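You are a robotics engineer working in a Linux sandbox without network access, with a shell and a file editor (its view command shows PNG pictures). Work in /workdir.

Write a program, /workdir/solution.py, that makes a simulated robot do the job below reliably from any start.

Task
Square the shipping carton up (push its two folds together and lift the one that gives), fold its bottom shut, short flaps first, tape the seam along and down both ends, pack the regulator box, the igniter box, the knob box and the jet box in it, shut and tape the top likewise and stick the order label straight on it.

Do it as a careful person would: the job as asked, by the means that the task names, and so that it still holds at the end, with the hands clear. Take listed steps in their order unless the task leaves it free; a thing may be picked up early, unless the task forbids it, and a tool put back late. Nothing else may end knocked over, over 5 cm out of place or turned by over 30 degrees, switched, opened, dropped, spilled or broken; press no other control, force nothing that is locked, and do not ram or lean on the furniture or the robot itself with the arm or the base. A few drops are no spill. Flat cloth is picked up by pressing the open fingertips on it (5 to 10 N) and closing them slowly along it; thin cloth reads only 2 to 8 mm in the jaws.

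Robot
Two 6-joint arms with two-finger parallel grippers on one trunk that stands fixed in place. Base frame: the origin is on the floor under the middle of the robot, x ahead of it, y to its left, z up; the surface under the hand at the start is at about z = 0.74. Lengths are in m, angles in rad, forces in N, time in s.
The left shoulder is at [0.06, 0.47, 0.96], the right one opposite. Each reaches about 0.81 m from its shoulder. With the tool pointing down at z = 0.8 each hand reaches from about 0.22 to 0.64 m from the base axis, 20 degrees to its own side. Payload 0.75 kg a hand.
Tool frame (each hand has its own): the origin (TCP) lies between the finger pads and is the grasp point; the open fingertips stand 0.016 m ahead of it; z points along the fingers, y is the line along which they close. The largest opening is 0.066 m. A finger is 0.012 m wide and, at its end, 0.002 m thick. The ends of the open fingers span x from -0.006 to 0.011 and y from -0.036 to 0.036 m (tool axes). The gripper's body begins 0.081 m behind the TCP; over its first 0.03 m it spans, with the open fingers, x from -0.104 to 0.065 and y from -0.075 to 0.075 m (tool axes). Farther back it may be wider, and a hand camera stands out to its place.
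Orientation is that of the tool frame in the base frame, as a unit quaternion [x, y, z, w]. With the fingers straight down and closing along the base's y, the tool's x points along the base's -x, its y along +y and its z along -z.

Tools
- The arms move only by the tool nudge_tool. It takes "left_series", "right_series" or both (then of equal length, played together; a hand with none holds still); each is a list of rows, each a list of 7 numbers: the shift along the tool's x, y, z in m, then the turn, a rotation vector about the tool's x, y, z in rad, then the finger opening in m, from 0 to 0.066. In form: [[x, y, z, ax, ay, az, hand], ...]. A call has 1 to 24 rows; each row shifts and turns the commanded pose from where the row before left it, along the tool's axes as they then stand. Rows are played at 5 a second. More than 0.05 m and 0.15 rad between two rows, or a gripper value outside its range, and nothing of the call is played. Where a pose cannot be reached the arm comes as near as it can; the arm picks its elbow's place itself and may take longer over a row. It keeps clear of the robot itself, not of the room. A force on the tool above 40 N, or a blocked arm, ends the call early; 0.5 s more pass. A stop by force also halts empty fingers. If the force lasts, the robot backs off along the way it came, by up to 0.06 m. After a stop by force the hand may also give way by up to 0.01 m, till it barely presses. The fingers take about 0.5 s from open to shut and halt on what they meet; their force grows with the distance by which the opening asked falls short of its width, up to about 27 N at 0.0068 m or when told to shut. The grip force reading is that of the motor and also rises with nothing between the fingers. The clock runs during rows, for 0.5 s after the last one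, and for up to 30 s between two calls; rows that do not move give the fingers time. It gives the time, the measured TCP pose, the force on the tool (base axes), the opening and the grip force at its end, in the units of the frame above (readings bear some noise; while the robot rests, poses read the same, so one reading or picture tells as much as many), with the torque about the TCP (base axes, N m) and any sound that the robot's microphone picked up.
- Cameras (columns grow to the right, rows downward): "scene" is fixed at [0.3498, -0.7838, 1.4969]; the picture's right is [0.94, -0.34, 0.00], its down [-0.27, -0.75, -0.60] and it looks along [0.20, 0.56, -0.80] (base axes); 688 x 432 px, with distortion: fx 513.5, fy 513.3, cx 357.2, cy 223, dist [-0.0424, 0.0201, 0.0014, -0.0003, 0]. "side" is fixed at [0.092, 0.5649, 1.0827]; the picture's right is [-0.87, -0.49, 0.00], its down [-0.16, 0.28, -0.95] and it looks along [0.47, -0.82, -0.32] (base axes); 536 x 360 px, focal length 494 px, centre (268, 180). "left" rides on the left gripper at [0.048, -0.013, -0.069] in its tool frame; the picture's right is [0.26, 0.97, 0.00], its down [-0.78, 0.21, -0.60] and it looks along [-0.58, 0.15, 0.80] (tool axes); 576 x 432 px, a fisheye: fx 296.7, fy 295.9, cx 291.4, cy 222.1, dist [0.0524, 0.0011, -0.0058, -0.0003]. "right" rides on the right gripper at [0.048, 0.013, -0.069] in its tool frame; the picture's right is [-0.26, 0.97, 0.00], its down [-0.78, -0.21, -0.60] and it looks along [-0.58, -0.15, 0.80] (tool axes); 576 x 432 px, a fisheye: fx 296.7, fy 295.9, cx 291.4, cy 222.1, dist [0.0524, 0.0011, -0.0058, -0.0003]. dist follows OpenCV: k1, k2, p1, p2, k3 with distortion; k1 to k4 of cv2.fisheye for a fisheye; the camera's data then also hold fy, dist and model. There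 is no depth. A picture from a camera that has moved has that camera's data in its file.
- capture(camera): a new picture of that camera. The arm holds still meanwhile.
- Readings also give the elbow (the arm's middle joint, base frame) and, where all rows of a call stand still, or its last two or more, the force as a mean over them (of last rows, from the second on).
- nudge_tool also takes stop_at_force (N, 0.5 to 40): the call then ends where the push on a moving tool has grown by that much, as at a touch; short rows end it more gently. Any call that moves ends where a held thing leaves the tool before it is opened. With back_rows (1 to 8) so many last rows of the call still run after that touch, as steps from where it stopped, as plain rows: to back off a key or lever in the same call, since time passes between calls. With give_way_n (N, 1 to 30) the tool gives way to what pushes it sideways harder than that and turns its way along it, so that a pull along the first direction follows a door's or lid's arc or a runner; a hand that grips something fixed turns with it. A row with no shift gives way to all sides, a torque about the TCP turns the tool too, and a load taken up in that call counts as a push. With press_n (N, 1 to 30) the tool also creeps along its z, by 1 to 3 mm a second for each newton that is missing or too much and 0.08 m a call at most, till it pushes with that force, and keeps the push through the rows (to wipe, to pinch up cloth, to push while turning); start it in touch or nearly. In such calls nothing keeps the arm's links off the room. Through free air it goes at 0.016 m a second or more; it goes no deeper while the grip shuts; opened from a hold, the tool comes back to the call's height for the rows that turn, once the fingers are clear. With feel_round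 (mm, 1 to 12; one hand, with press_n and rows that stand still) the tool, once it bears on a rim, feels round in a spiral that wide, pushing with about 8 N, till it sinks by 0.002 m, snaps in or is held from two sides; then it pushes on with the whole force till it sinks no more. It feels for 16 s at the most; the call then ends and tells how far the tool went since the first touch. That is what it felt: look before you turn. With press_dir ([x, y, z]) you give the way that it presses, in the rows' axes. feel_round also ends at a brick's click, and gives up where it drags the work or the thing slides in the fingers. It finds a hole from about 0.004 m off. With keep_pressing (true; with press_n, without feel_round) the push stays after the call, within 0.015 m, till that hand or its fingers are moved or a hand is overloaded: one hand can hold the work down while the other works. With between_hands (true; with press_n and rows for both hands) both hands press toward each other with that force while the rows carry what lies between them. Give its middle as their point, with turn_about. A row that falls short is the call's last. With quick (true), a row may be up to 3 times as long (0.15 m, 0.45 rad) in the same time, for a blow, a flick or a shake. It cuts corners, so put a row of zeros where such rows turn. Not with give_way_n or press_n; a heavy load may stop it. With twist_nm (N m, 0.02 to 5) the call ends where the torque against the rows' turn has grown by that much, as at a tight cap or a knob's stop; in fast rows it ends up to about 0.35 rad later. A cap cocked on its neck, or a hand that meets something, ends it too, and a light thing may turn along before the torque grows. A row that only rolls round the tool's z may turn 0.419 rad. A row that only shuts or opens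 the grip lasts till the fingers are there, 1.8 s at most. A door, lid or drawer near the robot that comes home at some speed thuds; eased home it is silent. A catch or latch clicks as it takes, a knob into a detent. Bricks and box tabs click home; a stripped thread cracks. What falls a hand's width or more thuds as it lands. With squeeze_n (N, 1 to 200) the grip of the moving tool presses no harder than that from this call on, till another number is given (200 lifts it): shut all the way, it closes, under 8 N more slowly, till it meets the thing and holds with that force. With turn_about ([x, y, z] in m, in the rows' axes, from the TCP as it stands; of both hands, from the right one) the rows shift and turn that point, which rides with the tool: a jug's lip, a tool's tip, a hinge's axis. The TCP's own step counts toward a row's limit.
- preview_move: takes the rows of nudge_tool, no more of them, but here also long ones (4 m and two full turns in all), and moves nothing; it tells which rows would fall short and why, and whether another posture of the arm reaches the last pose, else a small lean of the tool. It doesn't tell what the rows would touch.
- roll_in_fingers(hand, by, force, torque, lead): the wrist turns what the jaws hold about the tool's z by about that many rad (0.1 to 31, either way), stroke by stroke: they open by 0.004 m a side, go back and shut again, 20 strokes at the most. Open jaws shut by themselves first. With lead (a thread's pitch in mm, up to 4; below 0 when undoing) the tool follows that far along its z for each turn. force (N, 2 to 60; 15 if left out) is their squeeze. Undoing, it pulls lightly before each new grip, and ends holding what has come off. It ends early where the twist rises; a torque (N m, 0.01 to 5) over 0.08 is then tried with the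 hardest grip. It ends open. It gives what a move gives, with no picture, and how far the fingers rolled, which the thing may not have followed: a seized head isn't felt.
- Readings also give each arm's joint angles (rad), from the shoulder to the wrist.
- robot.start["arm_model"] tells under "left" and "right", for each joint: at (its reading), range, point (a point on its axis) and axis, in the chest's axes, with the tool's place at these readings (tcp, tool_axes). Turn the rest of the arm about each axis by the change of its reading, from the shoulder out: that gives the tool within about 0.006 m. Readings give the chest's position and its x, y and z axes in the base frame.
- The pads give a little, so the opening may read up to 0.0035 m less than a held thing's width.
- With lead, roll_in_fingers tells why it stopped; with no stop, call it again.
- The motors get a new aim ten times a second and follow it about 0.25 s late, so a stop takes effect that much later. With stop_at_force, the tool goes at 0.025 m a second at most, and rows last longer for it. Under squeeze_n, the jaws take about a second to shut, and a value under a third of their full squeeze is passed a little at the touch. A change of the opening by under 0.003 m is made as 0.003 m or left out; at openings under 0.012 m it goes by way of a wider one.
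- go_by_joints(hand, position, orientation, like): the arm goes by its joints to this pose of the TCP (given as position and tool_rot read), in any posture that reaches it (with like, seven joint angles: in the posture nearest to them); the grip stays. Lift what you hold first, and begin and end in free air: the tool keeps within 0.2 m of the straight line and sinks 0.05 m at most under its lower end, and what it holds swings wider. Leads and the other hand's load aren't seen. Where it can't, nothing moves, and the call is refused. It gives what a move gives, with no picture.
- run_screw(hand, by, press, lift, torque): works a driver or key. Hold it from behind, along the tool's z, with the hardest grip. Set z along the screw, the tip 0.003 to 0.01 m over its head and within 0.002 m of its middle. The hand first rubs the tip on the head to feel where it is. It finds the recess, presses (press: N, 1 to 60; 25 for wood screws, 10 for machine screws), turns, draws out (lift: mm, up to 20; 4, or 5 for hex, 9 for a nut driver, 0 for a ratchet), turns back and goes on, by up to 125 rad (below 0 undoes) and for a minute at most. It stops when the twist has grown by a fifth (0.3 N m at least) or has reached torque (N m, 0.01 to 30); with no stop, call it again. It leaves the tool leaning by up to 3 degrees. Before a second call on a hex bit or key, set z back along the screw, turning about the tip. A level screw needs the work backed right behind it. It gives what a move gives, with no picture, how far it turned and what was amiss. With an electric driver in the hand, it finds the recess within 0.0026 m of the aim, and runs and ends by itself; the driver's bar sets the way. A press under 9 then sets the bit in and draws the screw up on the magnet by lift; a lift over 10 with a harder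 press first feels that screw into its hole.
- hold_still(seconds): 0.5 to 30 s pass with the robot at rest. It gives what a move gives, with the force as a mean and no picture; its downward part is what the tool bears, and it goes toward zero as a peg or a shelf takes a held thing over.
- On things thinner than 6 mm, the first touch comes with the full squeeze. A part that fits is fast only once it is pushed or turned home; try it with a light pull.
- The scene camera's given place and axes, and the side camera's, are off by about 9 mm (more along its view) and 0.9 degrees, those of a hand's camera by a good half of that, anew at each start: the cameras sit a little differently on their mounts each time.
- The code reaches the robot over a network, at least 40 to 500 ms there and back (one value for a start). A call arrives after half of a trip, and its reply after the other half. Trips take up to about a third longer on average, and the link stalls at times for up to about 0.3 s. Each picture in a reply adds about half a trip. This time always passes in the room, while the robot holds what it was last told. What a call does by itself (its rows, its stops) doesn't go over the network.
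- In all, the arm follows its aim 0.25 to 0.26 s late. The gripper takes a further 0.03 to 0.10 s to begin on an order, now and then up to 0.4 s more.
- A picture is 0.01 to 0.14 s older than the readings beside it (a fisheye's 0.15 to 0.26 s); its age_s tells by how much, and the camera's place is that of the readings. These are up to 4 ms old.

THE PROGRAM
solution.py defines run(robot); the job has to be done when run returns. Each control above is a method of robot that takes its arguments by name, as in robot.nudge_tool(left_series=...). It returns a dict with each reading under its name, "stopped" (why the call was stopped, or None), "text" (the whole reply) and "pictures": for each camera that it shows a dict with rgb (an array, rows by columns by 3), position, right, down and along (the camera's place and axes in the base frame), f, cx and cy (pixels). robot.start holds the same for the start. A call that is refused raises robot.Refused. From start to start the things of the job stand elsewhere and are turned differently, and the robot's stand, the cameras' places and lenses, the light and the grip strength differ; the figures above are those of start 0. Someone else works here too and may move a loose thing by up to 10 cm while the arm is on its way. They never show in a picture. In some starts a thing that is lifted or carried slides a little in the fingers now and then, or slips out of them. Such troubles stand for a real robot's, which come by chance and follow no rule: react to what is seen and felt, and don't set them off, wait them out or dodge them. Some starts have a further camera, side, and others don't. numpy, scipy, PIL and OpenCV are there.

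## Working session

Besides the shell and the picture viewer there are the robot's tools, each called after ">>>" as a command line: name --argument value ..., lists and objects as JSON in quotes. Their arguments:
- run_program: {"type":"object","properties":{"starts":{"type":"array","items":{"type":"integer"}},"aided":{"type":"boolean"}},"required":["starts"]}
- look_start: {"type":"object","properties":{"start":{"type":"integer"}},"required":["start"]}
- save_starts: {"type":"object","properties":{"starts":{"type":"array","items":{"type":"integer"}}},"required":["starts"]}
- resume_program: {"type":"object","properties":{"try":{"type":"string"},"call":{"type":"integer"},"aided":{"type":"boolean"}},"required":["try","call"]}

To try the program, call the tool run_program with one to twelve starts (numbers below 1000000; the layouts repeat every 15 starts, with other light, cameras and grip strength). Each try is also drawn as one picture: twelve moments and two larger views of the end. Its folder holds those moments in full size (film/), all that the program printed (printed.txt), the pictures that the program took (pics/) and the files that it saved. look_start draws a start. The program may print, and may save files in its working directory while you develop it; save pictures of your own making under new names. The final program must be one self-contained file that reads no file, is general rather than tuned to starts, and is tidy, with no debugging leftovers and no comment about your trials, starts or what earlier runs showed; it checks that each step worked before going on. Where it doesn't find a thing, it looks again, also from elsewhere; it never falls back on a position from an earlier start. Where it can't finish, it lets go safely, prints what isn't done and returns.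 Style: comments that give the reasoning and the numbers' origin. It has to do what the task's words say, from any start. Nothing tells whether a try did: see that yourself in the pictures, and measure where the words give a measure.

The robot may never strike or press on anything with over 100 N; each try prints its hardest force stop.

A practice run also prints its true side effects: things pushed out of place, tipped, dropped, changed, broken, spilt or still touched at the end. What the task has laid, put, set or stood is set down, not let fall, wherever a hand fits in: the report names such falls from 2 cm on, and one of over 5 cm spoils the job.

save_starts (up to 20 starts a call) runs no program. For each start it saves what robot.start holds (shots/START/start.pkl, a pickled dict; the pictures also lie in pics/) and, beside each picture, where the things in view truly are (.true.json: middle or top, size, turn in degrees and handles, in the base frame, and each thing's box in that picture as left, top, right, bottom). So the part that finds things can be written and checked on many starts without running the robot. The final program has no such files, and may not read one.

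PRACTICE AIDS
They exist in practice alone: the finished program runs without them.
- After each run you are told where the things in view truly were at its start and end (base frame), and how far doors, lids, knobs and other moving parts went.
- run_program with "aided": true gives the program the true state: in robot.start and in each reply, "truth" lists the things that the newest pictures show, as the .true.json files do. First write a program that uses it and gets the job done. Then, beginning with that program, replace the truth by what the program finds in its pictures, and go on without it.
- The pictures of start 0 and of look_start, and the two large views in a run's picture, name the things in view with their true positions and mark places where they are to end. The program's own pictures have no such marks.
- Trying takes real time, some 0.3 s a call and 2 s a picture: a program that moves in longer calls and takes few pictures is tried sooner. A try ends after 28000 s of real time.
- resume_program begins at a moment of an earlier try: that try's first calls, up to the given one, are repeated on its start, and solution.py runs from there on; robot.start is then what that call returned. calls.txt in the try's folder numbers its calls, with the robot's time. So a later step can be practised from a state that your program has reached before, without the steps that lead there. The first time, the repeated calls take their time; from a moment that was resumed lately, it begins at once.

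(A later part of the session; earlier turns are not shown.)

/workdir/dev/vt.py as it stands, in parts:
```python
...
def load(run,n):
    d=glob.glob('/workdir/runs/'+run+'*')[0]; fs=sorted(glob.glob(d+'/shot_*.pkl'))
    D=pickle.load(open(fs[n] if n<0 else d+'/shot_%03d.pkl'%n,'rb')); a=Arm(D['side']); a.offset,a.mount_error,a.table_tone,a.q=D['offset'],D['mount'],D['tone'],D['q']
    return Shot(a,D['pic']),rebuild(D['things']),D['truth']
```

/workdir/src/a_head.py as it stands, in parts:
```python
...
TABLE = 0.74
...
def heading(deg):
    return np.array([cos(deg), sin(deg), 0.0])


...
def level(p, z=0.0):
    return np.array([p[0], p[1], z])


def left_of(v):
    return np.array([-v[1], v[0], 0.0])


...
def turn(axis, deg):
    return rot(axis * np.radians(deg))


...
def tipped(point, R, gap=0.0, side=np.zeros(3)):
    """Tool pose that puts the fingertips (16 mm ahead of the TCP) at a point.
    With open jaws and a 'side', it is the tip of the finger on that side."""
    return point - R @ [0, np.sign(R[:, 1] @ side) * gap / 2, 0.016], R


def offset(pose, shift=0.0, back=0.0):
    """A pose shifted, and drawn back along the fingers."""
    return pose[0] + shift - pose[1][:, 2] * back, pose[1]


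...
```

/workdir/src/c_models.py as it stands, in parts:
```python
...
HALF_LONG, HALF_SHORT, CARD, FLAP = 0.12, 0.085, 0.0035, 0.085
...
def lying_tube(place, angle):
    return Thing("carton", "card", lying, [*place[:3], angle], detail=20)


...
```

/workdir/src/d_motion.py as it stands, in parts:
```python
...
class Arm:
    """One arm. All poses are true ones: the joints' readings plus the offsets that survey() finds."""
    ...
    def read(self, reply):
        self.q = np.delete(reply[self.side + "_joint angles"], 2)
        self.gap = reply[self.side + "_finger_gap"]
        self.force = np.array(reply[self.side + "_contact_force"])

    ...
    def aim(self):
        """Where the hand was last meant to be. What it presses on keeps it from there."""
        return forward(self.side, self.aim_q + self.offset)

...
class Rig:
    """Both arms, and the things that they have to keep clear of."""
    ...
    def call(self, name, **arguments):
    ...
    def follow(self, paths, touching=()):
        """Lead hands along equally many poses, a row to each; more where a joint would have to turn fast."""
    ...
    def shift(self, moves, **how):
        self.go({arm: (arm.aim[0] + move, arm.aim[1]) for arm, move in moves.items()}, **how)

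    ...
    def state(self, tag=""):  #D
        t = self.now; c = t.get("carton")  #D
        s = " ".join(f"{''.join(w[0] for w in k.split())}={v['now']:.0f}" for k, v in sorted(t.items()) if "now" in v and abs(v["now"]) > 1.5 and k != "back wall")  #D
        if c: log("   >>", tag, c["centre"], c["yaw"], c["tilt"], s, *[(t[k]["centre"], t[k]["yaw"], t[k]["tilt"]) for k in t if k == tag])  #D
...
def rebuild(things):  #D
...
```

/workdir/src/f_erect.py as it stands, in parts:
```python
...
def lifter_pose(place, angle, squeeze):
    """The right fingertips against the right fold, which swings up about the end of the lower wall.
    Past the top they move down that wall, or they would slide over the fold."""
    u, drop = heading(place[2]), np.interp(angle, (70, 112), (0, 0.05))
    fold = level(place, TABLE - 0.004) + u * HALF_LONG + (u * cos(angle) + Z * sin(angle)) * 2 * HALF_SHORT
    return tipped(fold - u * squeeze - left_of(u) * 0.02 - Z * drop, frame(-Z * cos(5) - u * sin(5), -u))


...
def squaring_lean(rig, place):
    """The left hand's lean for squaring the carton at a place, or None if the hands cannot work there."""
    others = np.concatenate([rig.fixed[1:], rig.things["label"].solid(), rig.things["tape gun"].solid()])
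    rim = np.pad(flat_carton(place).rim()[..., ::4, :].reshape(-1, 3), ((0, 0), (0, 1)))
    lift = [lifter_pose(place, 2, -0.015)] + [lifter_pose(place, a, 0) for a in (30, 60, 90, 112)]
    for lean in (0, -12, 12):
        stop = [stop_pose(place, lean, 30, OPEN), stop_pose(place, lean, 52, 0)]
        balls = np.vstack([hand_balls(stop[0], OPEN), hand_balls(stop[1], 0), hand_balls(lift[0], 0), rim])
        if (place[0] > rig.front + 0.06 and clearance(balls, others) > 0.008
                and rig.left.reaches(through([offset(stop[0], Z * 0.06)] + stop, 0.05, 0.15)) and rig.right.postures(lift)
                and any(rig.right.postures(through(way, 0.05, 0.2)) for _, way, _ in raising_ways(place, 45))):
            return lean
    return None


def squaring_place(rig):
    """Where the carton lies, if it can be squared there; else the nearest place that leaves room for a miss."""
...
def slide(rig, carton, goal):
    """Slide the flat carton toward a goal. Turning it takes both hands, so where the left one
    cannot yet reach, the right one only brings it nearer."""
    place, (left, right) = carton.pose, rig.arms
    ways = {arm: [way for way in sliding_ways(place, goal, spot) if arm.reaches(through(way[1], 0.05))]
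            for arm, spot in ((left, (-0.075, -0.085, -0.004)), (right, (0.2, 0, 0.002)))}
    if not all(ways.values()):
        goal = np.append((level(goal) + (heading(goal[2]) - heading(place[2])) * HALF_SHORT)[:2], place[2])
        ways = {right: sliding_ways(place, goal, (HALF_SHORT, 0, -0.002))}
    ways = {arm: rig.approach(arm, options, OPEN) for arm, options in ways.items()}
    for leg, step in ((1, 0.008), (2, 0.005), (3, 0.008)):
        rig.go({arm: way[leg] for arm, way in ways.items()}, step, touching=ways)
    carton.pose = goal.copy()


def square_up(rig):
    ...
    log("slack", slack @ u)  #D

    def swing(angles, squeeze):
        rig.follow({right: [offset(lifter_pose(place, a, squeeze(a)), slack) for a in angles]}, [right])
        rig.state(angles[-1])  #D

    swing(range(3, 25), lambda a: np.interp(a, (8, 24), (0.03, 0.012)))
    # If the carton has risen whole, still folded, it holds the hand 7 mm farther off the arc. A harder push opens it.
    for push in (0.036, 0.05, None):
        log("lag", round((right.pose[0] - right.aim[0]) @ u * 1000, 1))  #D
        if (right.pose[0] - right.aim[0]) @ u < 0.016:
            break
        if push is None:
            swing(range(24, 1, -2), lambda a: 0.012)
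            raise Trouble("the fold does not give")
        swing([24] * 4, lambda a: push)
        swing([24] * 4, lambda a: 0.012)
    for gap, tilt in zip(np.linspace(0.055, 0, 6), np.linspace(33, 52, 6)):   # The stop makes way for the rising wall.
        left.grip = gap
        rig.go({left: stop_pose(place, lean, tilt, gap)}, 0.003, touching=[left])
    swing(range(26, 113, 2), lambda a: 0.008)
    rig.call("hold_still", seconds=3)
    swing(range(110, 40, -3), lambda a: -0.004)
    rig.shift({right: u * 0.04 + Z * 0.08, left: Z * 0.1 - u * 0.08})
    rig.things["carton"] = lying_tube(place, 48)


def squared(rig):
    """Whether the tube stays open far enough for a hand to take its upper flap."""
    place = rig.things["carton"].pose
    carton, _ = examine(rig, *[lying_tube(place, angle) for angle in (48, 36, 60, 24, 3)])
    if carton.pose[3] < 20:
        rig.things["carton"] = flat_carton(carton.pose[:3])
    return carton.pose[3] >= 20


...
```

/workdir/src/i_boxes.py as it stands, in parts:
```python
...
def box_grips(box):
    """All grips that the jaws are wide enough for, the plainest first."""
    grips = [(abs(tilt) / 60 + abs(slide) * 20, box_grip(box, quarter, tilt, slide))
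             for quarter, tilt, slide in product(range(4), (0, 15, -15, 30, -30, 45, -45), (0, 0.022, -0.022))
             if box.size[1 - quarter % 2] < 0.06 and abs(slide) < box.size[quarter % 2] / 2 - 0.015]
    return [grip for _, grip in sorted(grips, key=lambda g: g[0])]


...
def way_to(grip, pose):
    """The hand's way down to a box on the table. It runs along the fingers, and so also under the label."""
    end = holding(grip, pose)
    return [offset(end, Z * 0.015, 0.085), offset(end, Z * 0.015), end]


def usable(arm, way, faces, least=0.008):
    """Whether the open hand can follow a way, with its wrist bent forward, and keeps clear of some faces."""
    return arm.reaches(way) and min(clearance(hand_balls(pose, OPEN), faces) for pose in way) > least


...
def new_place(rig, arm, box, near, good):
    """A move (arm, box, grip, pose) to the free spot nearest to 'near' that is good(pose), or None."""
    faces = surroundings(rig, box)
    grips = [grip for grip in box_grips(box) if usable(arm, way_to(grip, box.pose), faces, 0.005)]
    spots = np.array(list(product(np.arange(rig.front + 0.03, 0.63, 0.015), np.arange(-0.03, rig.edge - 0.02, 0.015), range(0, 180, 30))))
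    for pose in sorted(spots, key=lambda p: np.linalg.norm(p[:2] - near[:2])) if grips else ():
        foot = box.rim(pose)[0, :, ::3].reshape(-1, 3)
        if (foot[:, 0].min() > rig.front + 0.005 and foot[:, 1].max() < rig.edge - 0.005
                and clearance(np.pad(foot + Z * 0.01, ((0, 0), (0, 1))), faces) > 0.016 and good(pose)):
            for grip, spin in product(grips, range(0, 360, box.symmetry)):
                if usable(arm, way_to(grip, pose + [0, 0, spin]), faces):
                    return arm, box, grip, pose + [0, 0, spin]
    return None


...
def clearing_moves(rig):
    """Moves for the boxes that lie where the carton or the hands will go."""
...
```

```bash
cd /workdir; for s in 8 3; do echo "== $s"; RUN=091_start$s dev/lg 'STEP 2|squaring|slack|lag|>>|locate carton|scores|MISHAP' 170 | sed -n '/STEP 2/,$p' | head -40; done
```

```text
== 8
STEP 2 square the carton
 locate carton [0.8 157] [0.439 -0.167 -84.555] moved [-1.966 0.321 -0.182]
squaring at [0.439 -0.167 -84.555] 0
slack -0.004751275527285961
 >> 24 [0.441, -0.157, 0.743] -85.0 0 lw=23 rw=23
lag 11.3
 >> 112 [0.458, -0.203, 0.755] -83.0 6 lw=135 rw=135
 >> 41 [0.457, -0.37, 0.742] -74.0 0 lw=130 rw=130
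 locate carton [0.23 81] [0.439 -0.167 -84.555 48] moved [0 0 0]
 locate carton [0.19 66] [0.439 -0.167 -84.555 36] moved [0 0 0]
 locate carton [0.18 52] [0.439 -0.167 -84.555 60] moved [0 0 0]
 locate carton [0.19 70] [0.439 -0.167 -84.555 24] moved [0 0 0]
 locate carton [0.18 66] [0.439 -0.167 -84.555 3] moved [0 0 0]
 scores [0 0 0 0 0]
 locate carton [0.24 88] [0.439 -0.167 -84.555 48] moved [0 0 0]
 locate carton [0.26 99] [0.439 -0.167 -84.555 36] moved [0 0 0]
 locate carton [0.17 64] [0.439 -0.167 -84.555 60] moved [0 0 0]
 locate carton [0.2 74] [0.439 -0.167 -84.555 24] moved [0 0 0]
 locate carton [0.23 82] [0.439 -0.167 -84.555 3] moved [0 0 0]
 scores [0 0 0 0 0]
 locate carton [0.25 90] [0.439 -0.167 -84.555 48] moved [0 0 0]
 locate carton [0.19 69] [0.439 -0.167 -84.555 36] moved [0 0 0]
 locate carton [0.27 92] [0.439 -0.167 -84.555 60] moved [0 0 0]
 locate carton [0.17 63] [0.439 -0.167 -84.555 24] moved [0 0 0]
 locate carton [0.22 77] [0.439 -0.167 -84.555 3] moved [0 0 0]
 scores [0 0 0 0 0]
== 3
STEP 2 square the carton
 locate carton [0.91 169] [0.444 -0.133 -89.747] moved [-0.772 0.071 0.065]
squaring at [0.444 -0.133 -89.747] None
 locate carton [0.97 194] [0.451 -0.133 -76.646] moved [6.186 -3.072 1.354]
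squaring at [0.451 -0.133 -76.646] 0
slack -0.0009382227056730098
 >> 24 [0.46, -0.128, 0.761] -77.0 9 lw=2 rw=2
lag 20.1
 >> 24 [0.461, -0.127, 0.762] -77.0 10 lw=2 rw=2
 >> 24 [0.46, -0.128, 0.761] -77.0 9 lw=2 rw=2
lag 19.2
 >> 24 [0.461, -0.127, 0.762] -77.0 10 lw=2 rw=2
 >> 24 [0.46, -0.128, 0.761] -77.0 9 lw=2 rw=2
lag 19.1
 >> 2 [0.461, -0.13, 0.742] -77.0 0 lw=2 rw=2
MISHAP the fold does not give
 locate carton [0.27 92] [0.451 -0.133 -76.646 48] moved [0 0 0]
 locate carton [0.39 121] [0.451 -0.133 -76.646 36] moved [0 0 0]
 locate carton [0.29 58] [0.451 -0.133 -76.646 60] moved [0 0 0]
 locate carton [0.56 190] [0.451 -0.133 -76.646 24] moved [0 0 0]
 locate carton [0.9 322] [0.444 -0.11 -77.34 2.146] moved [-6.951 23.312 -0.693]
 scores [0 0 0 0 288]
 >> truth [0.455, -0.11, 0.742] -77.0 0 lw=2 rw=2
 locate carton [0.96 193] [0.445 -0.109 -77.229] moved [1.148 1.001 0.11]
squaring at [0.445 -0.109 -77.229] 0
slack -0.002459012551102932
 >> 24 [0.455, -0.101, 0.761] -78.0 9 lw=2 rw=2
lag 19.0
 >> 24 [0.456, -0.1, 0.762] -77.0 10 lw=2 rw=2
 >> 24 [0.456, -0.1, 0.762] -77.0 10 lw=2 rw=2
lag 18.1
 >> 24 [0.457, -0.101, 0.745] -77.0 2 lw=23 rw=23
 >> 24 [0.455, -0.102, 0.743] -78.0 1 lw=23 rw=23
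lag 10.8
 >> 112 [0.475, -0.146, 0.756] -76.0 7 lw=135 rw=135
 >> 41 [0.495, -0.312, 0.742] -67.0 0 lw=130 rw=130
 locate carton [0.17 51] [0.445 -0.109 -77.229 48] moved [0 0 0]
 locate carton [0.14 41] [0.445 -0.109 -77.229 36] moved [0 0 0]
 locate carton [0.26 90] [0.445 -0.109 -77.229 60] moved [0 0 0]
 locate carton [0.19 58] [0.445 -0.109 -77.229 24] moved [0 0 0]
```

View /workdir/runs/091_start8/film.png

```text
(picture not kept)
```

```bash
cd /workdir && RUN=091_start3 dev/lg '.' 150 | sed -n '/squaring at \[0.451/,/>> 41/p' | grep -v "locate\|travel\|shot\|scores" | awk 'NR<22 || NR>36' | head -64;  RUN=091_start3 dev/lg SAVED; RUN=091_start8 dev/lg SAVED;  RUN=091_start0 dev/lg 'squaring|MISH|slack|lag|>>' | tail -22
```

```text
squaring at [0.451 -0.133 -76.646] 0
239 l [0.405 -0.02 0.83] miss [0 2 2] [0 0 0] F [6 -6 -2] g 65.9
242 r [0.502 -0.433 0.817] miss [0 3 -1] [1 0 0] F [2 2 3] g 0.0
243 l [0.405 -0.023 0.782] miss [0 0 0] [0 0 0] F [-4 5 3] g 65.9
243 r [0.503 -0.438 0.772] miss [0 -2 1] [0 0 0] F [0 1 2] g 0.0
245 l [0.404 -0.023 0.77] miss [0 -1 3] [0 0 0] F [-1 4 10] g 65.9
245 r [0.503 -0.436 0.757] miss [0 -1 -1] [0 0 0] F [2 0 2] g 0.0
246 l [0.41 -0.039 0.771] miss [2 -1 3] [0 -1 0] F [-6 8 3] g 65.9
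246 r [0.499 -0.423 0.757] miss [0 -1 0] [0 0 -1] F [6 -1 -3] g 0.0
248 r [0.499 -0.42 0.757] miss [6 -24 0] [-1 -1 -2] F [11 -16 -3] g 0.0
slack -0.0009382227056730098
254 r [0.497 -0.414 0.821] miss [5 -20 0] [-1 0 -1] F [1 -10 -4] g 0.0
 >> 24 [0.46, -0.128, 0.761] -77.0 9 lw=2 rw=2
lag 20.1
255 r [0.498 -0.412 0.824] miss [10 -41 3] [-2 -1 -3] F [11 -23 2] g 0.0
 >> 24 [0.461, -0.127, 0.762] -77.0 10 lw=2 rw=2
257 r [0.497 -0.413 0.823] miss [4 -19 2] [-2 -1 0] F [-4 -12 2] g 0.0
 >> 24 [0.46, -0.128, 0.761] -77.0 9 lw=2 rw=2
lag 19.2
258 r [0.498 -0.413 0.825] miss [14 -55 3] [-2 -1 -4] F [10 -26 2] g 0.0
 >> 24 [0.461, -0.127, 0.762] -77.0 10 lw=2 rw=2
291 r [0.403 -0.377 1.02] miss [0 0 -1] [0 0 0] F [1 0 2] g 65.9
 >> truth [0.455, -0.11, 0.742] -77.0 0 lw=2 rw=2
AGAIN square the carton
297 r [0.437 -0.216 0.968] miss [0 1 -1] [0 0 0] F [-9 -6 -2] g 65.9
squaring at [0.445 -0.109 -77.229] 0
302 l [0.398 0.004 0.819] miss [-2 1 -9] [1 1 0] F [3 -4 0] g 65.9
304 r [0.493 -0.41 0.819] miss [0 2 1] [1 0 0] F [2 0 3] g 0.0
306 l [0.401 0 0.791] miss [2 -2 10] [-1 0 0] F [0 -1 2] g 65.9
306 r [0.494 -0.412 0.772] miss [0 0 0] [0 0 0] F [1 -1 2] g 0.0
307 l [0.401 0.003 0.783] miss [1 0 1] [0 0 0] F [2 -1 2] g 65.9
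307 r [0.493 -0.412 0.771] miss [0 0 -1] [0 0 0] F [5 1 -2] g 0.0
308 l [0.401 0.002 0.771] miss [1 -1 3] [0 0 0] F [-6 7 5] g 65.9
308 r [0.492 -0.411 0.758] miss [-1 1 0] [0 0 0] F [-1 0 3] g 0.0
310 l [0.405 -0.012 0.77] miss [2 1 2] [0 0 0] F [-6 10 6] g 65.9
310 r [0.49 -0.397 0.757] miss [0 1 0] [0 0 0] F [7 0 -4] g 0.0
312 r [0.489 -0.395 0.758] miss [5 -23 0] [-1 -1 -1] F [10 -16 -2] g 0.0
slack -0.002459012551102932
317 r [0.488 -0.387 0.823] miss [4 -19 1] [-1 -1 -1] F [2 -12 -3] g 0.0
 >> 24 [0.455, -0.101, 0.761] -78.0 9 lw=2 rw=2
lag 19.0
319 r [0.491 -0.385 0.826] miss [13 -40 5] [-2 -2 -2] F [5 -24 0] g 0.0
 >> 24 [0.456, -0.1, 0.762] -77.0 10 lw=2 rw=2
320 r [0.491 -0.386 0.827] miss [8 -17 6] [-2 -2 0] F [4 -11 -1] g 0.0
 >> 24 [0.456, -0.1, 0.762] -77.0 10 lw=2 rw=2
lag 18.1
322 r [0.492 -0.377 0.828] miss [16 -45 6] [-2 -2 -3] F [9 -25 0] g 0.0
 >> 24 [0.457, -0.101, 0.745] -77.0 2 lw=23 rw=23
324 r [0.484 -0.38 0.824] miss [1 -11 3] [-1 -1 0] F [7 -6 -2] g 0.0
 >> 24 [0.455, -0.102, 0.743] -78.0 1 lw=23 rw=23
lag 10.8
325 l [0.406 -0.006 0.769] miss [4 1 3] [0 0 0] F [6 -3 -2] g 55.0
326 l [0.404 0.001 0.767] miss [4 2 4] [0 -1 0] F [6 -2 -2] g 44.5
328 l [0.403 0.007 0.764] miss [4 1 4] [0 0 0] F [5 -2 -2] g 33.6
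329 l [0.401 0.012 0.76] miss [3 2 3] [1 0 0] F [3 0 -4] g 22.1
330 l [0.401 0.016 0.758] miss [4 1 5] [0 0 0] F [1 2 7] g 10.9
332 l [0.4 0.018 0.755] miss [4 -1 8] [-1 0 1] F [0 1 8] g 5.4
342 r [0.454 -0.184 0.873] miss [18 -25 13] [-2 -2 -1] F [-9 -25 19] g 0.0
 >> 112 [0.475, -0.146, 0.756] -76.0 7 lw=135 rw=135
352 r [0.481 -0.357 0.864] miss [0 1 1] [0 0 0] F [2 1 4] g 0.0
 >> 41 [0.495, -0.312, 0.742] -67.0 0 lw=130 rw=130
SAVED 0 091_start3 call 47
SAVED 1 091_start3 call 107
SAVED 0 091_start8 call 47
SAVED 1 091_start8 call 81
 >> regulator box [0.57, -0.259, 0.742] -93.0 0 ([0.545, 0.199, 0.759], 150.0, 0)
 >> igniter box [0.57, -0.259, 0.742] -93.0 0 ([0.35, 0.181, 0.755], 1.0, 0)
 >> knob box [0.57, -0.259, 0.742] -93.0 0 lw=2 ([0.446, -0.028, 0.759], 150.0, 1)
 >> knob box [0.57, -0.259, 0.742] -93.0 0 lw=2 ([0.622, 0.184, 0.762], 151.0, 1)
 >> regulator box [0.57, -0.259, 0.742] -93.0 0 ([0.531, 0.214, 0.759], -179.0, 0)
squaring at [0.563 -0.261 -93.601] None
squaring at [0.445 -0.219 -93.98] None
squaring at [0.442 -0.218 -94.543] None
squaring at [0.442 -0.217 -94.802] None
MISHAP the carton cannot be slid within reach
 >> truth [0.449, -0.214, 0.742] -94.0 0 lw=2 rw=2
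squaring at [0.442 -0.215 -94.151] None
squaring at [0.417 -0.22 -76.223] 0
slack -0.004346087350765063
 >> 24 [0.423, -0.212, 0.744] -76.0 1 lw=22 rw=22
lag 12.6
 >> 112 [0.441, -0.258, 0.755] -76.0 6 lw=135 rw=135
 >> 41 [0.481, -0.429, 0.742] -77.0 0 lw=131 rw=131
```

```bash
cd /workdir && cat dev/mk2.py; RUN=091_start12 dev/lg 'edges|board|arrangement|survey|locate|sides' 200 | head -30; python3 - <<'E'
import pickle
t,r,a=pickle.load(open('/workdir/runs/091_start12/state_0.pkl','rb'))
for k,v in t.items(): print(k,v[0].round(3))
E
```

```text
"""kinematic dry run of the whole job on the true layouts"""
import sys,json,glob,os,time,numpy as np
sys.path.insert(0,'/workdir/dev'); from mock import Mock
os.chdir('/tmp'); EDGE={0:(0.305,0.265),1:(0.255,0.465),4:(0.305,0.4),8:(0.305,0.4),11:(0.255,0.265),13:(0.255,0.265)}
if os.path.exists('/workdir/dev/edges.json'): EDGE={int(k):v for k,v in json.load(open('/workdir/dev/edges.json')).items()}
HOOK=''
def layout(n): return __import__('pickle').load(open('/workdir/dev/truths.pk','rb'))[n]
def dry(n,last=99,verb=''):
    g={}; exec(compile(open('/workdir/solution.py').read(),'solution.py','exec'),g); T=layout(n); g['Shot']=lambda *a:type('S',(),dict(colour=lambda *a:0,pixels=lambda s,p:p[...,:2]))(); out=[]
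    def log(*a):
        s=' '.join(map(str,a)); out.append(s)
        if verb and __import__('re').search(verb,s): print('  ',s[:150])
    g['log']=log; g['Rig'].keep=g['Rig'].save=lambda *a:None
    def survey(rig):
        for e in g['wanted']():
            t=e[0]; k={'label':'order label','tape gun':'red tape gun'}.get(t.name,t.name); v=T[k]
            t.pose=np.array([*v['centre'][:2],g['wrap'](v['yaw']+(90 if 'box' in k or 'label' in k else 0),180 if 'label' in k else 360)]); rig.things[t.name]=t
        rig.front,rig.edge=EDGE.get(n,(0.255,0.35)); rig.fixed=np.concatenate([g['ROOM'],g['cuboid']((0.3,rig.edge+0.07,0.74),(0.7,rig.edge+0.3,0.864))]); rig.rest(*rig.arms)
    g['JOB'][0]=('s',survey,lambda rig:True); g['locate']=lambda *a,**k:1; g['sample']=lambda im,px:np.ones(px.shape[:-1]); g['ATTEMPTS']=1; g['run_tape0']=g['run_tape']; g['run_tape']=lambda *a:g['run_tape0'](*a) or True; g['LAST']=last; g['gun_miss']=lambda *a:(0,0,0); g['taped']=lambda *a:True
    def grasp(s,arm,t,a,b,load=()): s.jaws({arm:0}); arm.gap=(a+b)/2; arm.held,arm.load=t,load
    g['Rig'].grasp=grasp
    if os.environ.get('NOBOX'): g['JOB'][1]=('b',lambda rig:[rig.things.pop(n) for n in g['BOXES']],lambda rig:True); g['JOB'][10:14]=[]
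    c0=g['Rig'].choose
    def choose(s,arm,options):
        options=list(options)
        try: return c0(s,arm,options)
        except g['Trouble']:
            for o in options[:1]:
                q=None
                for p in g['through'](o[1],0.05,0.2):
                    c=g['inverse'](arm.side,p); q=None if not c else c[0] if q is None else g['nearest'](arm.side,p,q)
                    if os.environ.get('WHY'): print('     ',p[0],round(np.linalg.norm(p[0]-p[1][:,2]*g['HAND']-g['SHOULDER'][arm.side]),3),q if q is None else q.round(2))
            raise
    g['Rig'].choose=choose
    exec(HOOK,g)
    m=Mock(g); c=time.time(); g['run'](m); print('layout',n,'clock',round(m.t),'cpu',round(time.time()-c),'tight:',[l.split(']')[-1].strip() for l in out if l.startswith('travel') and float(l.split()[-1])<-0.002])
if __name__=='__main__':
    for n in eval(sys.argv[1]): dry(n,int(sys.argv[2]),sys.argv[3] if len(sys.argv)>3 else '')
survey [array([0.9, 0.5, -0.3, -1.2, 0.8, -0.1]), array([0.3, -0.1, 0.2, -0.7, 2.4, -1.3])] [0.9 0.7 0.7 0.7 0.8 0.7 0.8 0.8 0.8 0.8 0.8 0.8 0.8] [[373, 432], [1506, 2016], [478, 556], [301, 310], [26
edges 0.25999999999999995 0.36800000000000016
board [0.644 -0.22 -9] 0.5696999
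arrangement 0 8 1
arrangement 1 8 1
arrangement 2 8 1
arrangement 3 8 1
arrangement 4 8 1
arrangement 5 8 1
arrangement 6 8 1
arrangement 7 8 1
arrangement 8 8 1
arrangement 9 8 1
arrangement 10 8 1
arrangement 11 8 1
 locate regulator box [0.96 44] [0.377 0.075 -11.246] moved [0.494 -0.314 -0.263]
 locate igniter box [1 48] [0.409 0.274 187.904] moved [0.165 -0.276 0.386]
 locate knob box [0.55 22] [0.542 0.027 274.305] moved [0 0 0]
 sides knob box [0 0 25]
 locate jet box [0.95 41] [0.403 0.188 -26.552] moved [-0.388 -0.591 0.27]
arrangement 0 8 1
arrangement 1 8 1
arrangement 2 8 1
arrangement 3 8 1
arrangement 4 8 1
arrangement 5 8 1
arrangement 6 8 1
arrangement 7 8 1
arrangement 8 8 1
arrangement 9 8 1
regulator box [  0.377   0.075 -10.983]
carton [  0.376  -0.103 -80.942]
tape gun [ 0.474 -0.568 -7.549]
label [0.564 0.131 1.752]
igniter box [  0.409   0.274 187.518]
jet box [  0.403   0.189 -26.823]
knob box [5.42000e-01 2.70000e-02 2.74305e+02]
```

```bash
cd /workdir && cat > dev/ar.py <<'E'
"""arrangement from a saved survey"""
exec(open('/workdir/dev/vt.py').read())
def rig_of(run,n=0):
    t,r,a=pickle.load(open(f'/workdir/runs/{run}/state_{n}.pkl','rb'))
    rig=Rig.__new__(Rig); rig.__dict__.update(r); rig.left,rig.right=rig.arms=Arm('left'),Arm('right')
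    for x,d in zip(rig.arms,a): x.__dict__.update(d)
    rig.things=rebuild(t); rig.packed={}; return rig
E
cat > /tmp/t.py <<'E'
exec(open('/workdir/dev/ar.py').read())
rig=rig_of('091_start12'); print(squaring_place(rig))
np0=new_place
def new_place(rig,arm,box,near,good):
    t=time.time(); m=np0(rig,arm,box,near,good); print(arm.side,box.name,box.pose,'->',m and m[3],round(time.time()-t,1)); return m
VERB=True
def log(*a):
    print(*a)
    if a[0]=='arrangement' and a[1]==1: raise SystemExit
clearing_moves(rig)
E
python3 /tmp/t.py
```

```text
[  0.4  -0.1 -78. ]
left regulator box [  0.377   0.075 -10.983] -> [ 0.32   0.225 90.   ] 0.9
left knob box [  0.542   0.027 274.305] -> None 0.0
left jet box [  0.403   0.189 -26.823] -> [0.41  0.195 0.   ] 0.1
left knob box [  0.542   0.027 274.305] -> None 0.0
right knob box [  0.542   0.027 274.305] -> None 0.0
left regulator box [ 0.32   0.225 90.   ] -> [ 0.305  0.285 90.   ] 0.1
left knob box [  0.542   0.027 274.305] -> None 0.0
right knob box [  0.542   0.027 274.305] -> None 0.0
left regulator box [ 0.305  0.285 90.   ] -> [ 0.305  0.225 90.   ] 0.1
left knob box [  0.542   0.027 274.305] -> None 0.0
right knob box [  0.542   0.027 274.305] -> None 0.0
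left regulator box [ 0.305  0.225 90.   ] -> [ 0.305  0.285 90.   ] 0.1
left knob box [  0.542   0.027 274.305] -> None 0.0
right knob box [  0.542   0.027 274.305] -> None 0.0
left regulator box [ 0.305  0.285 90.   ] -> [ 0.305  0.225 90.   ] 0.1
left knob box [  0.542   0.027 274.305] -> None 0.0
right knob box [  0.542   0.027 274.305] -> None 0.0
left regulator box [ 0.305  0.225 90.   ] -> [ 0.305  0.285 90.   ] 0.1
left knob box [  0.542   0.027 274.305] -> None 0.0
right knob box [  0.542   0.027 274.305] -> None 0.0
left regulator box [ 0.305  0.285 90.   ] -> [ 0.305  0.225 90.   ] 0.1
arrangement 0 8 1
left knob box [  0.542   0.027 274.305] -> None 0.0
left jet box [  0.403   0.189 -26.823] -> [0.425 0.21  0.   ] 0.0
left knob box [  0.542   0.027 274.305] -> None 0.0
left igniter box [  0.409   0.274 187.518] -> [0.515 0.24  0.   ] 0.3
left knob box [  0.542   0.027 274.305] -> None 0.0
left regulator box [  0.377   0.075 -10.983] -> [ 0.35   0.225 90.   ] 0.0
left knob box [  0.542   0.027 274.305] -> None 0.0
right knob box [  0.542   0.027 274.305] -> None 0.0
left regulator box [ 0.35   0.225 90.   ] -> [0.38  0.285 0.   ] 1.2
left knob box [  0.542   0.027 274.305] -> None 0.0
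right knob box [  0.542   0.027 274.305] -> None 0.0
left regulator box [0.38  0.285 0.   ] -> [0.425 0.33  0.   ] 0.1
left knob box [  0.542   0.027 274.305] -> None 0.0
right knob box [  0.542   0.027 274.305] -> None 0.0
left regulator box [0.425 0.33  0.   ] -> [0.32 0.33 0.  ] 0.1
left knob box [  0.542   0.027 274.305] -> None 0.0
right knob box [  0.542   0.027 274.305] -> None 0.0
left regulator box [0.32 0.33 0.  ] -> [0.455 0.33  0.   ] 0.1
left knob box [  0.542   0.027 274.305] -> None 0.0
right knob box [  0.542   0.027 274.305] -> None 0.0
left regulator box [0.455 0.33  0.   ] -> [  0.59   0.3  120.  ] 0.1
arrangement 1 8 1
```

```bash
cd /workdir && cat > dev/ed.py <<'E'
def sub(f,a,b,n=1):
    f='/workdir/src/'+f; s=open(f).read(); assert s.count(a)>=1,(f,a); assert n==0 or s.count(a)==n,(f,a,s.count(a)); open(f,'w').write(s.replace(a,b))
def cut(f,a,b,new):
    """replace from the start of a to the start of b"""
    f='/workdir/src/'+f; s=open(f).read(); assert s.count(a)==1,(f,a,s.count(a)); i=s.index(a); j=s.index(b,i+1) if b else len(s); open(f,'w').write(s[:i]+new+s[j:])
E
python3 - <<'E'
exec(open('/workdir/dev/ed.py').read())
f='i_boxes.py'
sub(f,"(0, 15, -15, 30, -30, 45, -45)","(0, 15, -15, 30, -30, 45, -45, -53)")
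sub(f,'''    grips = [grip for grip in box_grips(box) if usable(arm, way_to(grip, box.pose), faces, 0.005)]
''','''    # The balls are larger than the fingers, so a box that is hemmed in may still be taken where they just touch.
    for least in (0.005, 0.001, -0.003):
        grips = [grip for grip in box_grips(box) if usable(arm, way_to(grip, box.pose), faces, least)]
        if grips:
            break
''')
f='f_erect.py'
sub(f,"for push in (0.036, 0.05, None):","for push in (0.036, 0.056, 0.075, None):")
sub(f,'''    swing(range(110, 40, -3), lambda a: -0.004)
    rig.shift({right: u * 0.04 + Z * 0.08, left: Z * 0.1 - u * 0.08})
    rig.things["carton"] = lying_tube(place, 48)
''','''    # The stop has shoved the lower wall 4 cm out. The fingertips leave along the right wall's own arc, or they would drag it.
    place = place + np.append(u[:2] * 0.04, 0)
    hinge = level(place, TABLE) + u * HALF_LONG
    spoke = offset(right.pose, back=-0.016)[0] - hinge
    rig.follow({right: [tipped(hinge + turn(left_of(u), a) @ spoke, right.aim[1]) for a in range(0, 66, 3)]}, [right])
    rig.state("back")  #D
    rig.shift({right: u * 0.04 + Z * 0.08, left: Z * 0.1 - u * 0.08})
    rig.things["carton"] = lying_tube(place, 88)
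''')
sub(f,"for angle in (48, 36, 60, 24, 3)","for angle in (88, 74, 60, 46, 32, 3)")
sub(f,'''        goal = np.append((level(goal) + (heading(goal[2]) - heading(place[2])) * HALF_SHORT)[:2], place[2])
''','''        nearer = level(goal) + (heading(goal[2]) - heading(place[2])) * HALF_SHORT + Y * 0.025
        goal = np.append(nearer[:2], place[2])
''')
E
sed -i "s/g\['taped'\]=lambda \*a:True/g['refine']=lambda *a:(1,50)/" dev/mk2.py
python3 /tmp/t.py | head; dev/cfg "('091',1)" 4 dev/gs.py
```

```text
[  0.4  -0.1 -78. ]
left regulator box [  0.377   0.075 -10.983] -> [ 0.32   0.225 90.   ] 0.9
left knob box [  0.542   0.027 274.305] -> [  0.485   0.165 270.   ] 1.2
left jet box [  0.403   0.189 -26.823] -> [0.41  0.195 0.   ] 0.0
arrangement 0 3 0
```

>>> resume_program --try "091_start8" --call 81 --aided true

```text
start 8: the program ran to its end; ended at 385 s after 113 calls; force stops 0; side effects: none; picture: runs/092_start8/film.png
truly, at the start (base frame, m): shipping carton middle [0.439, -0.166, 0.742], turned -84.0 degrees; regulator box middle [0.401, 0.112, 0.759], turned -75.0 degrees; shipping carton inside top [0.395, -0.171, 0.828], turned -84.0 degrees; igniter box middle [0.501, 0.209, 0.755], turned 177.0 degrees; knob box middle [0.501, 0.091, 0.759], turned -97.0 degrees; jet box middle [0.434, 0.291, 0.753], turned -87.0 degrees; order label middle [0.668, 0.168, 0.815], turned -108.0 degrees; shipping carton left wall middle [0.436, -0.132, 0.749], turned to 2.0 degrees (shut 90.0, open 0.0); shipping carton left bottom flap middle [0.346, -0.14, 0.749], turned to 0.0 degrees (shut 90.0, open 0.0); shipping carton front bottom flap middle [0.346, -0.176, 0.742], turned to 0.0 degrees (shut 90.0, open 0.0); shipping carton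 left top flap middle [0.525, -0.123, 0.749], turned to 0.0 degrees (shut 90.0, open 0.0); shipping carton back wall middle [0.456, -0.336, 0.752], turned to 178.0 degrees (shut 90.0, open 0.0); shipping carton front top flap middle [0.532, -0.157, 0.742], turned to 0.0 degrees (shut 90.0, open 0.0); shipping carton back bottom flap middle [0.363, -0.345, 0.752], turned to 0.0 degrees (shut 90.0, open 0.0); shipping carton right wall middle [0.459, -0.371, 0.745], turned to 2.0 degrees (shut 90.0, open 0.0); shipping carton right bottom flap middle [0.37, -0.379, 0.745], turned to -0.0 degrees (shut 90.0, open 0.0)
truly, at the end (base frame, m): shipping carton middle [0.381, -0.291, 0.742], turned -39.0 degrees; regulator box middle [0.404, 0.166, 0.759], turned -90.0 degrees; shipping carton inside top [0.353, -0.326, 0.828], turned -39.0 degrees; igniter box middle [0.501, 0.209, 0.755], turned 177.0 degrees; knob box middle [0.54, 0.107, 0.759], turned -60.0 degrees; jet box middle [0.434, 0.291, 0.753], turned -87.0 degrees; order label middle [0.668, 0.168, 0.815], turned -108.0 degrees; shipping carton back bottom flap middle [0.359, -0.395, 0.908], turned to 0.4 degrees (shut 90.0, open 0.0); shipping carton back wall middle [0.419, -0.322, 0.908], turned to 106.8 degrees (shut 90.0, open 0.0); shipping carton right bottom flap middle [0.437, -0.454, 0.824], turned to -0.0 degrees (shut 90.0, open 0.0); shipping carton back top flap middle [0.478, -0.25, 0.908], turned to 0.1 degrees (shut 90.0, open 0.0); shipping carton right wall middle [0.494, -0.384, 0.825], turned to 73.2 degrees (shut 90.0, open 0.0); rack post middle [0.539, 0.493, 0.806], turned -90.0 degrees; brass thumb nut middle [0.354, 0.493, 0.761], turned -90.0 degrees; rack post middle [0.539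, 0.443, 0.806], turned -90.0 degrees; brass thumb nut middle [0.41, 0.493, 0.761], turned -90.0 degrees
truly, parts that move: shipping carton left wall turns from 90 (shut) to 0 (open) degrees: 2 at the start, 2 to 135 on the way, 73.2 at the end; shipping carton left bottom flap turns from 90 (shut) to 0 (open) degrees: 0 at the start, 0 to 0.8 on the way, 0.8 at the end; shipping carton front bottom flap turns from 90 (shut) to 0 (open) degrees: 0 at the start, 0 to 1 on the way, 1 at the end; shipping carton left top flap turns from 90 (shut) to 0 (open) degrees: 0 at the start, 0 to 0 on the way, 0 at the end; shipping carton back wall turns from 90 (shut) to 0 (open) degrees: 178 at the start, 45 to 178 on the way, 106.8 at the end; shipping carton front top flap turns from 90 (shut) to 0 (open) degrees: 0 at the start, 0 to 1.3 on the way, 1.2 at the end; shipping carton back bottom flap turns from 90 (shut) to 0 (open) degrees: 0 at the start, 0 to 0.4 on the way, 0.4 at the end; shipping carton right wall turns from 90 (shut) to 0 (open) degrees: 2 at the start, 2 to 135 on the way, 73.2 at the end
Mishap in 'stand it bottom up': the right hand cannot reach
again: stand it bottom up
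Mishap in 'stand it bottom up': the right hand cannot reach
again: stand it bottom up
Mishap in 'stand it bottom up': the right hand cannot reach
again: stand it bottom up
Mishap in 'stand it bottom up': the right hand cannot reach
again: stand it bottom up
Mishap in 'stand it bottom up': the right hand cannot reach
again: stand it bottom up
Gave up: it did not work in 5 attempts. Not done: stand it bottom up; place it for taping; fold the short bottom flaps; shut and tape the bottom; turn the carton over; place it for packing; open its top wide; pack the regulator box; pack the igniter box; pack the knob box; pack the jet box; place it for taping again; fold the short top flaps; shut and tape the top; stick the label on
```

```bash
cd /workdir && dev/lg '.' 150 | sed -n '/lag/,$p' | grep -v "travel\|shot" | sed -n '7,40p'
```

```text
187 l [0.413 -0.034 0.755] miss [6 0 8] [-1 0 1] F [2 1 9] g 5.3
197 r [0.44 -0.243 0.869] miss [16 -29 9] [-3 -2 -1] F [-11 -27 20] g 0.0
 >> 112 [0.456, -0.201, 0.756] -84.0 7 lw=135 rw=135
206 r [0.456 -0.381 0.889] miss [1 9 6] [1 -1 0] F [0 6 19] g 0.0
 >> back [0.457, -0.299, 0.742] -76.0 0 lw=110 rw=110
208 r [0.459 -0.43 0.962] miss [1 -1 -2] [0 0 0] F [0 1 -4] g 0.0
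208 l [0.397 0.046 0.844] miss [-2 1 -3] [0 0 0] F [4 -5 -4] g 0.0
212 l [0.379 -0.031 1.049] miss [2 0 -1] [1 0 0] F [-7 10 -5] g 66.1
215 r [0.382 -0.4 1.043] miss [-1 0 0] [0 0 0] F [6 -1 0] g 66.1
 locate carton [0.13 39] [0.443 -0.207 -84.54 88] moved [0 0 0]
 locate carton [0.25 79] [0.443 -0.207 -84.54 74] moved [0 0 0]
 locate carton [0.34 111] [0.443 -0.207 -84.54 60] moved [0 0 0]
 locate carton [0.26 88] [0.443 -0.207 -84.54 46] moved [0 0 0]
 locate carton [0.24 81] [0.443 -0.207 -84.54 32] moved [0 0 0]
 locate carton [0.28 79] [0.443 -0.207 -84.54 3] moved [0 0 0]
 scores [0 0 0 0 0 0]
222 l [0.292 0.006 1.113] miss [-1 0 0] [0 0 0] F [5 -9 4] g 66.1
225 r [0.333 -0.371 1.1] miss [1 -1 0] [0 0 0] F [5 0 3] g 66.1
 locate carton [0.39 133] [0.443 -0.207 -84.54 88] moved [0 0 0]
 locate carton [0.83 306] [0.382 -0.291 -39.781 73.651] moved [-61.452 -83.482 44.758]
 locate carton [0.79 277] [0.382 -0.291 -39.838 72.102] moved [-61.292 -83.392 44.702]
 locate carton [0.53 191] [0.443 -0.207 -84.54 46] moved [0 0 0]
 locate carton [0.45 156] [0.443 -0.207 -84.54 32] moved [0 0 0]
 locate carton [0.49 157] [0.443 -0.207 -84.54 3] moved [0 0 0]
 scores [0 244 205 0 0 0]
 >> truth [0.381, -0.291, 0.742] -39.0 0 lw=73 rw=73
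SAVED 2 092_start8 call 115
STEP 3 stand it bottom up
MISHAP the right hand cannot reach
jaws [('l', 66.1)]
jaws [('r', 66.1)]
235 l [0.282 0.022 1.178] miss [-1 0 -1] [0 0 0] F [-5 9 -8] g 66.1
236 l [0.282 0.021 1.178] miss [0 -1 0] [0 0 0] F [-4 9 -8] g 66.1
238 r [0.333 -0.392 1.165] miss [0 1 0] [0 0 0] F [-5 0 -4] g 66.1
```

View /workdir/runs/092_start8/film.png

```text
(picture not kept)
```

```bash
cd /workdir && python3 - <<'E'
exec(open('/workdir/dev/ed.py').read())
f='f_erect.py'
cut(f,"    swing(range(26, 113, 2)",'    rig.things["carton"] = lying_tube(place, 88)','''    swing(range(26, 97, 2), lambda a: 0.008)
    for a in range(98, 107, 2): swing([a] * 2, lambda a: 0.008); rig.state()  #D
    # The folds set the more, the longer they are held. The fingertips then leave steeply, or they would drag the carton along.
    rig.call("hold_still", seconds=12)
    rig.shift({right: u * 0.07 + Z * 0.06}, step=0.004, touching=[right])
    rig.state("back")  #D
    rig.shift({right: u * 0.05 + Z * 0.05, left: Z * 0.1 - u * 0.08})
    place = place + np.append(u[:2] * 0.02, 0)
''')
sub(f,"np.interp(angle, (70, 112), (0, 0.05))","np.interp(angle, (70, 106), (0, 0.043))")
sub(f,"for a in (30, 60, 90, 112)]","for a in (30, 60, 90, 106)]")
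E
dev/cfg "('091',1)" 4 dev/gs.py
```

```text
(no output)
```

>>> resume_program --try "091_start8" --call 81 --aided true

```text
start 8: the program ran to its end; ended at 301 s after 64 calls; force stops 0; side effects: none; picture: runs/093_start8/film.png
truly, at the start (base frame, m): shipping carton middle [0.439, -0.166, 0.742], turned -84.0 degrees; regulator box middle [0.401, 0.112, 0.759], turned -75.0 degrees; shipping carton inside top [0.395, -0.171, 0.828], turned -84.0 degrees; igniter box middle [0.501, 0.209, 0.755], turned 177.0 degrees; knob box middle [0.501, 0.091, 0.759], turned -97.0 degrees; jet box middle [0.434, 0.291, 0.753], turned -87.0 degrees; order label middle [0.668, 0.168, 0.815], turned -108.0 degrees; shipping carton left wall middle [0.436, -0.132, 0.749], turned to 2.0 degrees (shut 90.0, open 0.0); shipping carton left bottom flap middle [0.346, -0.14, 0.749], turned to 0.0 degrees (shut 90.0, open 0.0); shipping carton front bottom flap middle [0.346, -0.176, 0.742], turned to 0.0 degrees (shut 90.0, open 0.0); shipping carton left top flap middle [0.525, -0.123, 0.749], turned to 0.0 degrees (shut 90.0, open 0.0); shipping carton back wall middle [0.456, -0.336, 0.752], turned to 178.0 degrees (shut 90.0, open 0.0); shipping carton front top flap middle [0.532, -0.157, 0.742], turned to 0.0 degrees (shut 90.0, open 0.0); shipping carton back bottom flap middle [0.363, -0.345, 0.752], turned to 0.0 degrees (shut 90.0, open 0.0); shipping carton right wall middle [0.459, -0.371, 0.745], turned to 2.0 degrees (shut 90.0, open 0.0); shipping carton right bottom flap middle [0.37, -0.379, 0.745], turned to -0.0 degrees (shut 90.0, open 0.0)
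truly, at the end (base frame, m): shipping carton middle [0.337, -0.15, 0.876], turned -38.0 degrees; regulator box middle [0.404, 0.166, 0.759], turned -90.0 degrees; shipping carton inside top [0.39, -0.081, 0.921], turned -38.0 degrees; igniter box middle [0.501, 0.209, 0.755], turned 177.0 degrees; knob box middle [0.54, 0.107, 0.759], turned -60.0 degrees; jet box middle [0.434, 0.291, 0.753], turned -87.0 degrees; order label middle [0.668, 0.168, 0.815], turned -108.0 degrees; shipping carton front bottom flap middle [0.337, -0.149, 0.97], turned to 0.3 degrees (shut 90.0, open 0.0); rack post middle [0.539, 0.493, 0.806], turned -90.0 degrees; brass thumb nut middle [0.354, 0.493, 0.761], turned -90.0 degrees; shipping carton right bottom flap middle [0.487, -0.157, 0.966], turned to -0.0 degrees (shut 90.0, open 0.0); rack post middle [0.539, 0.443, 0.806], turned -90.0 degrees; brass thumb nut middle [0.41, 0.493, 0.761], turned -90.0 degrees; brass thumb nut middle [0.466, 0.493, 0.761], turned -90.0 degrees
truly, parts that move: shipping carton left wall turns from 90 (shut) to 0 (open) degrees: 2 at the start, 2 to 135 on the way, 89 at the end; shipping carton left bottom flap turns from 90 (shut) to 0 (open) degrees: 0 at the start, 0 to 1.6 on the way, 1.4 at the end; shipping carton front bottom flap turns from 90 (shut) to 0 (open) degrees: 0 at the start, -2.6 to 1.2 on the way, 0.3 at the end; shipping carton left top flap turns from 90 (shut) to 0 (open) degrees: 0 at the start, 0 to 0 on the way, 0 at the end; shipping carton back wall turns from 90 (shut) to 0 (open) degrees: 178 at the start, 45 to 178 on the way, 91 at the end; shipping carton front top flap turns from 90 (shut) to 0 (open) degrees: 0 at the start, -0.5 to 1.5 on the way, -0.5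 at the end; shipping carton back bottom flap turns from 90 (shut) to 0 (open) degrees: 0 at the start, -0.8 to 3.5 on the way, 0.8 at the end; shipping carton right wall turns from 90 (shut) to 0 (open) degrees: 2 at the start, 2 to 135 on the way, 89 at the end
```

```bash
cd /workdir && dev/lg '.' 150 | sed -n '/lag/,$p' | grep -v "travel\|shot\|jaws\|locate carton .0\.[0-5]" | sed -n '8,70p' | grep -v "g 66"
```

```text
195 r [0.432 -0.264 0.89] miss [4 -5 0] [-1 -1 0] F [-6 -5 3] g 0.0
 >> 96 [0.445, -0.163, 0.742] -85.0 0 lw=104 rw=104
196 r [0.432 -0.26 0.887] miss [5 -7 0] [-1 -1 0] F [-5 -8 3] g 0.0
 >> 98 [0.446, -0.172, 0.743] -84.0 1 lw=109 rw=109
 >> [0.446, -0.172, 0.743] -84.0 1 lw=109 rw=109
197 r [0.433 -0.26 0.884] miss [6 -12 0] [-1 -1 -1] F [-6 -11 6] g 0.0
 >> 100 [0.447, -0.175, 0.744] -84.0 1 lw=111 rw=111
 >> [0.447, -0.175, 0.744] -84.0 1 lw=111 rw=111
198 r [0.436 -0.257 0.879] miss [9 -15 -1] [-2 -1 -1] F [-5 -13 4] g 0.0
 >> 102 [0.45, -0.188, 0.747] -84.0 3 lw=119 rw=119
 >> [0.45, -0.188, 0.747] -84.0 3 lw=119 rw=119
200 r [0.433 -0.245 0.874] miss [7 -9 -2] [-2 -1 0] F [-3 -8 3] g 0.0
 >> 104 [0.45, -0.207, 0.754] -85.0 6 lw=135 rw=135
 >> [0.45, -0.207, 0.754] -85.0 6 lw=135 rw=135
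201 r [0.434 -0.244 0.874] miss [9 -13 2] [-2 -1 -1] F [-8 -14 9] g 0.0
 >> 106 [0.45, -0.207, 0.755] -85.0 6 lw=135 rw=135
 >> [0.45, -0.207, 0.755] -85.0 6 lw=135 rw=135
220 r [0.434 -0.302 0.931] miss [2 -2 -1] [-1 -1 0] F [0 0 -4] g 0.0
 >> back [0.447, -0.199, 0.742] -85.0 0 lw=97 rw=97
222 r [0.438 -0.352 0.981] miss [1 -2 -1] [-1 -1 0] F [0 1 -4] g 0.0
222 l [0.398 0.045 0.848] miss [-1 0 1] [0 0 0] F [4 -4 -3] g 0.0
 locate carton [0.83 309] [0.447 -0.2 -85.004 93.316] moved [5.626 -12.311 -0.428]
 scores [247 0 0 0 0 0]
 >> truth [0.447, -0.199, 0.742] -85.0 0 lw=94 rw=94
SAVED 2 093_start8 call 114
STEP 3 stand it bottom up
237 r [0.304 -0.243 0.999] miss [-2 0 -2] [-1 0 0] F [6 0 -3] g 50.2
239 r [0.306 -0.243 0.921] miss [0 0 0] [0 1 0] F [0 1 4] g 50.2
241 r [0.33 -0.199 0.912] miss [2 1 2] [0 -1 0] F [-3 -4 3] g 50.2
242 r [0.327 -0.201 0.907] miss [-1 -1 -2] [0 1 0] F [2 0 2] g 50.2
252 r [0.49 -0.109 0.996] miss [2 -1 4] [0 -1 0] F [-8 -2 2] g 2.7
 >> [0.317, -0.126, 0.877] -85.0 90 lw=91 rw=91
256 r [0.494 -0.167 1.033] miss [1 -2 1] [0 0 0] F [0 1 -3] g 30.4
 locate carton [0.65 235] [0.406 -0.118 95.549 88.681 0.997 1.077 0.462 -6.654] moved [1.367 2.489 0.552]
 scores [111 0 0 0]
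 >> truth [0.317, -0.125, 0.876] -85.0 90 lw=90 rw=90
SAVED 3 093_start8 call 129
STEP 4 place it for taping
271 r [0.321 -0.123 1.067] miss [1 1 -1] [-1 0 0] F [-4 -6 -4] g 50.2
274 r [0.321 -0.124 0.987] miss [0 0 0] [0 0 0] F [0 1 2] g 50.2
280 r [0.335 -0.152 1.001] miss [0 0 -2] [0 0 0] F [-5 -6 -4] g 2.3
282 r [0.335 -0.149 0.988] miss [0 3 2] [0 0 0] F [3 2 12] g 2.3
286 r [0.333 -0.149 1.065] miss [-3 3 0] [0 0 0] F [-4 -5 -4] g 40.3
 locate carton [0.76 254] [0.393 -0.083 141.44 89.374 0.672 3.368 -0.854 1.803] moved [2.599 2.209 -0.56]
 locate carton [0.74 269] [0.393 -0.084 141.606 88.707 0.34 0.089 -1.051 2.104] moved [2.901 1.182 -0.394]
 scores [174 176]
 >> truth [0.337, -0.15, 0.876] -38.0 90 lw=89 rw=89
SAVED 4 093_start8 call 142
```

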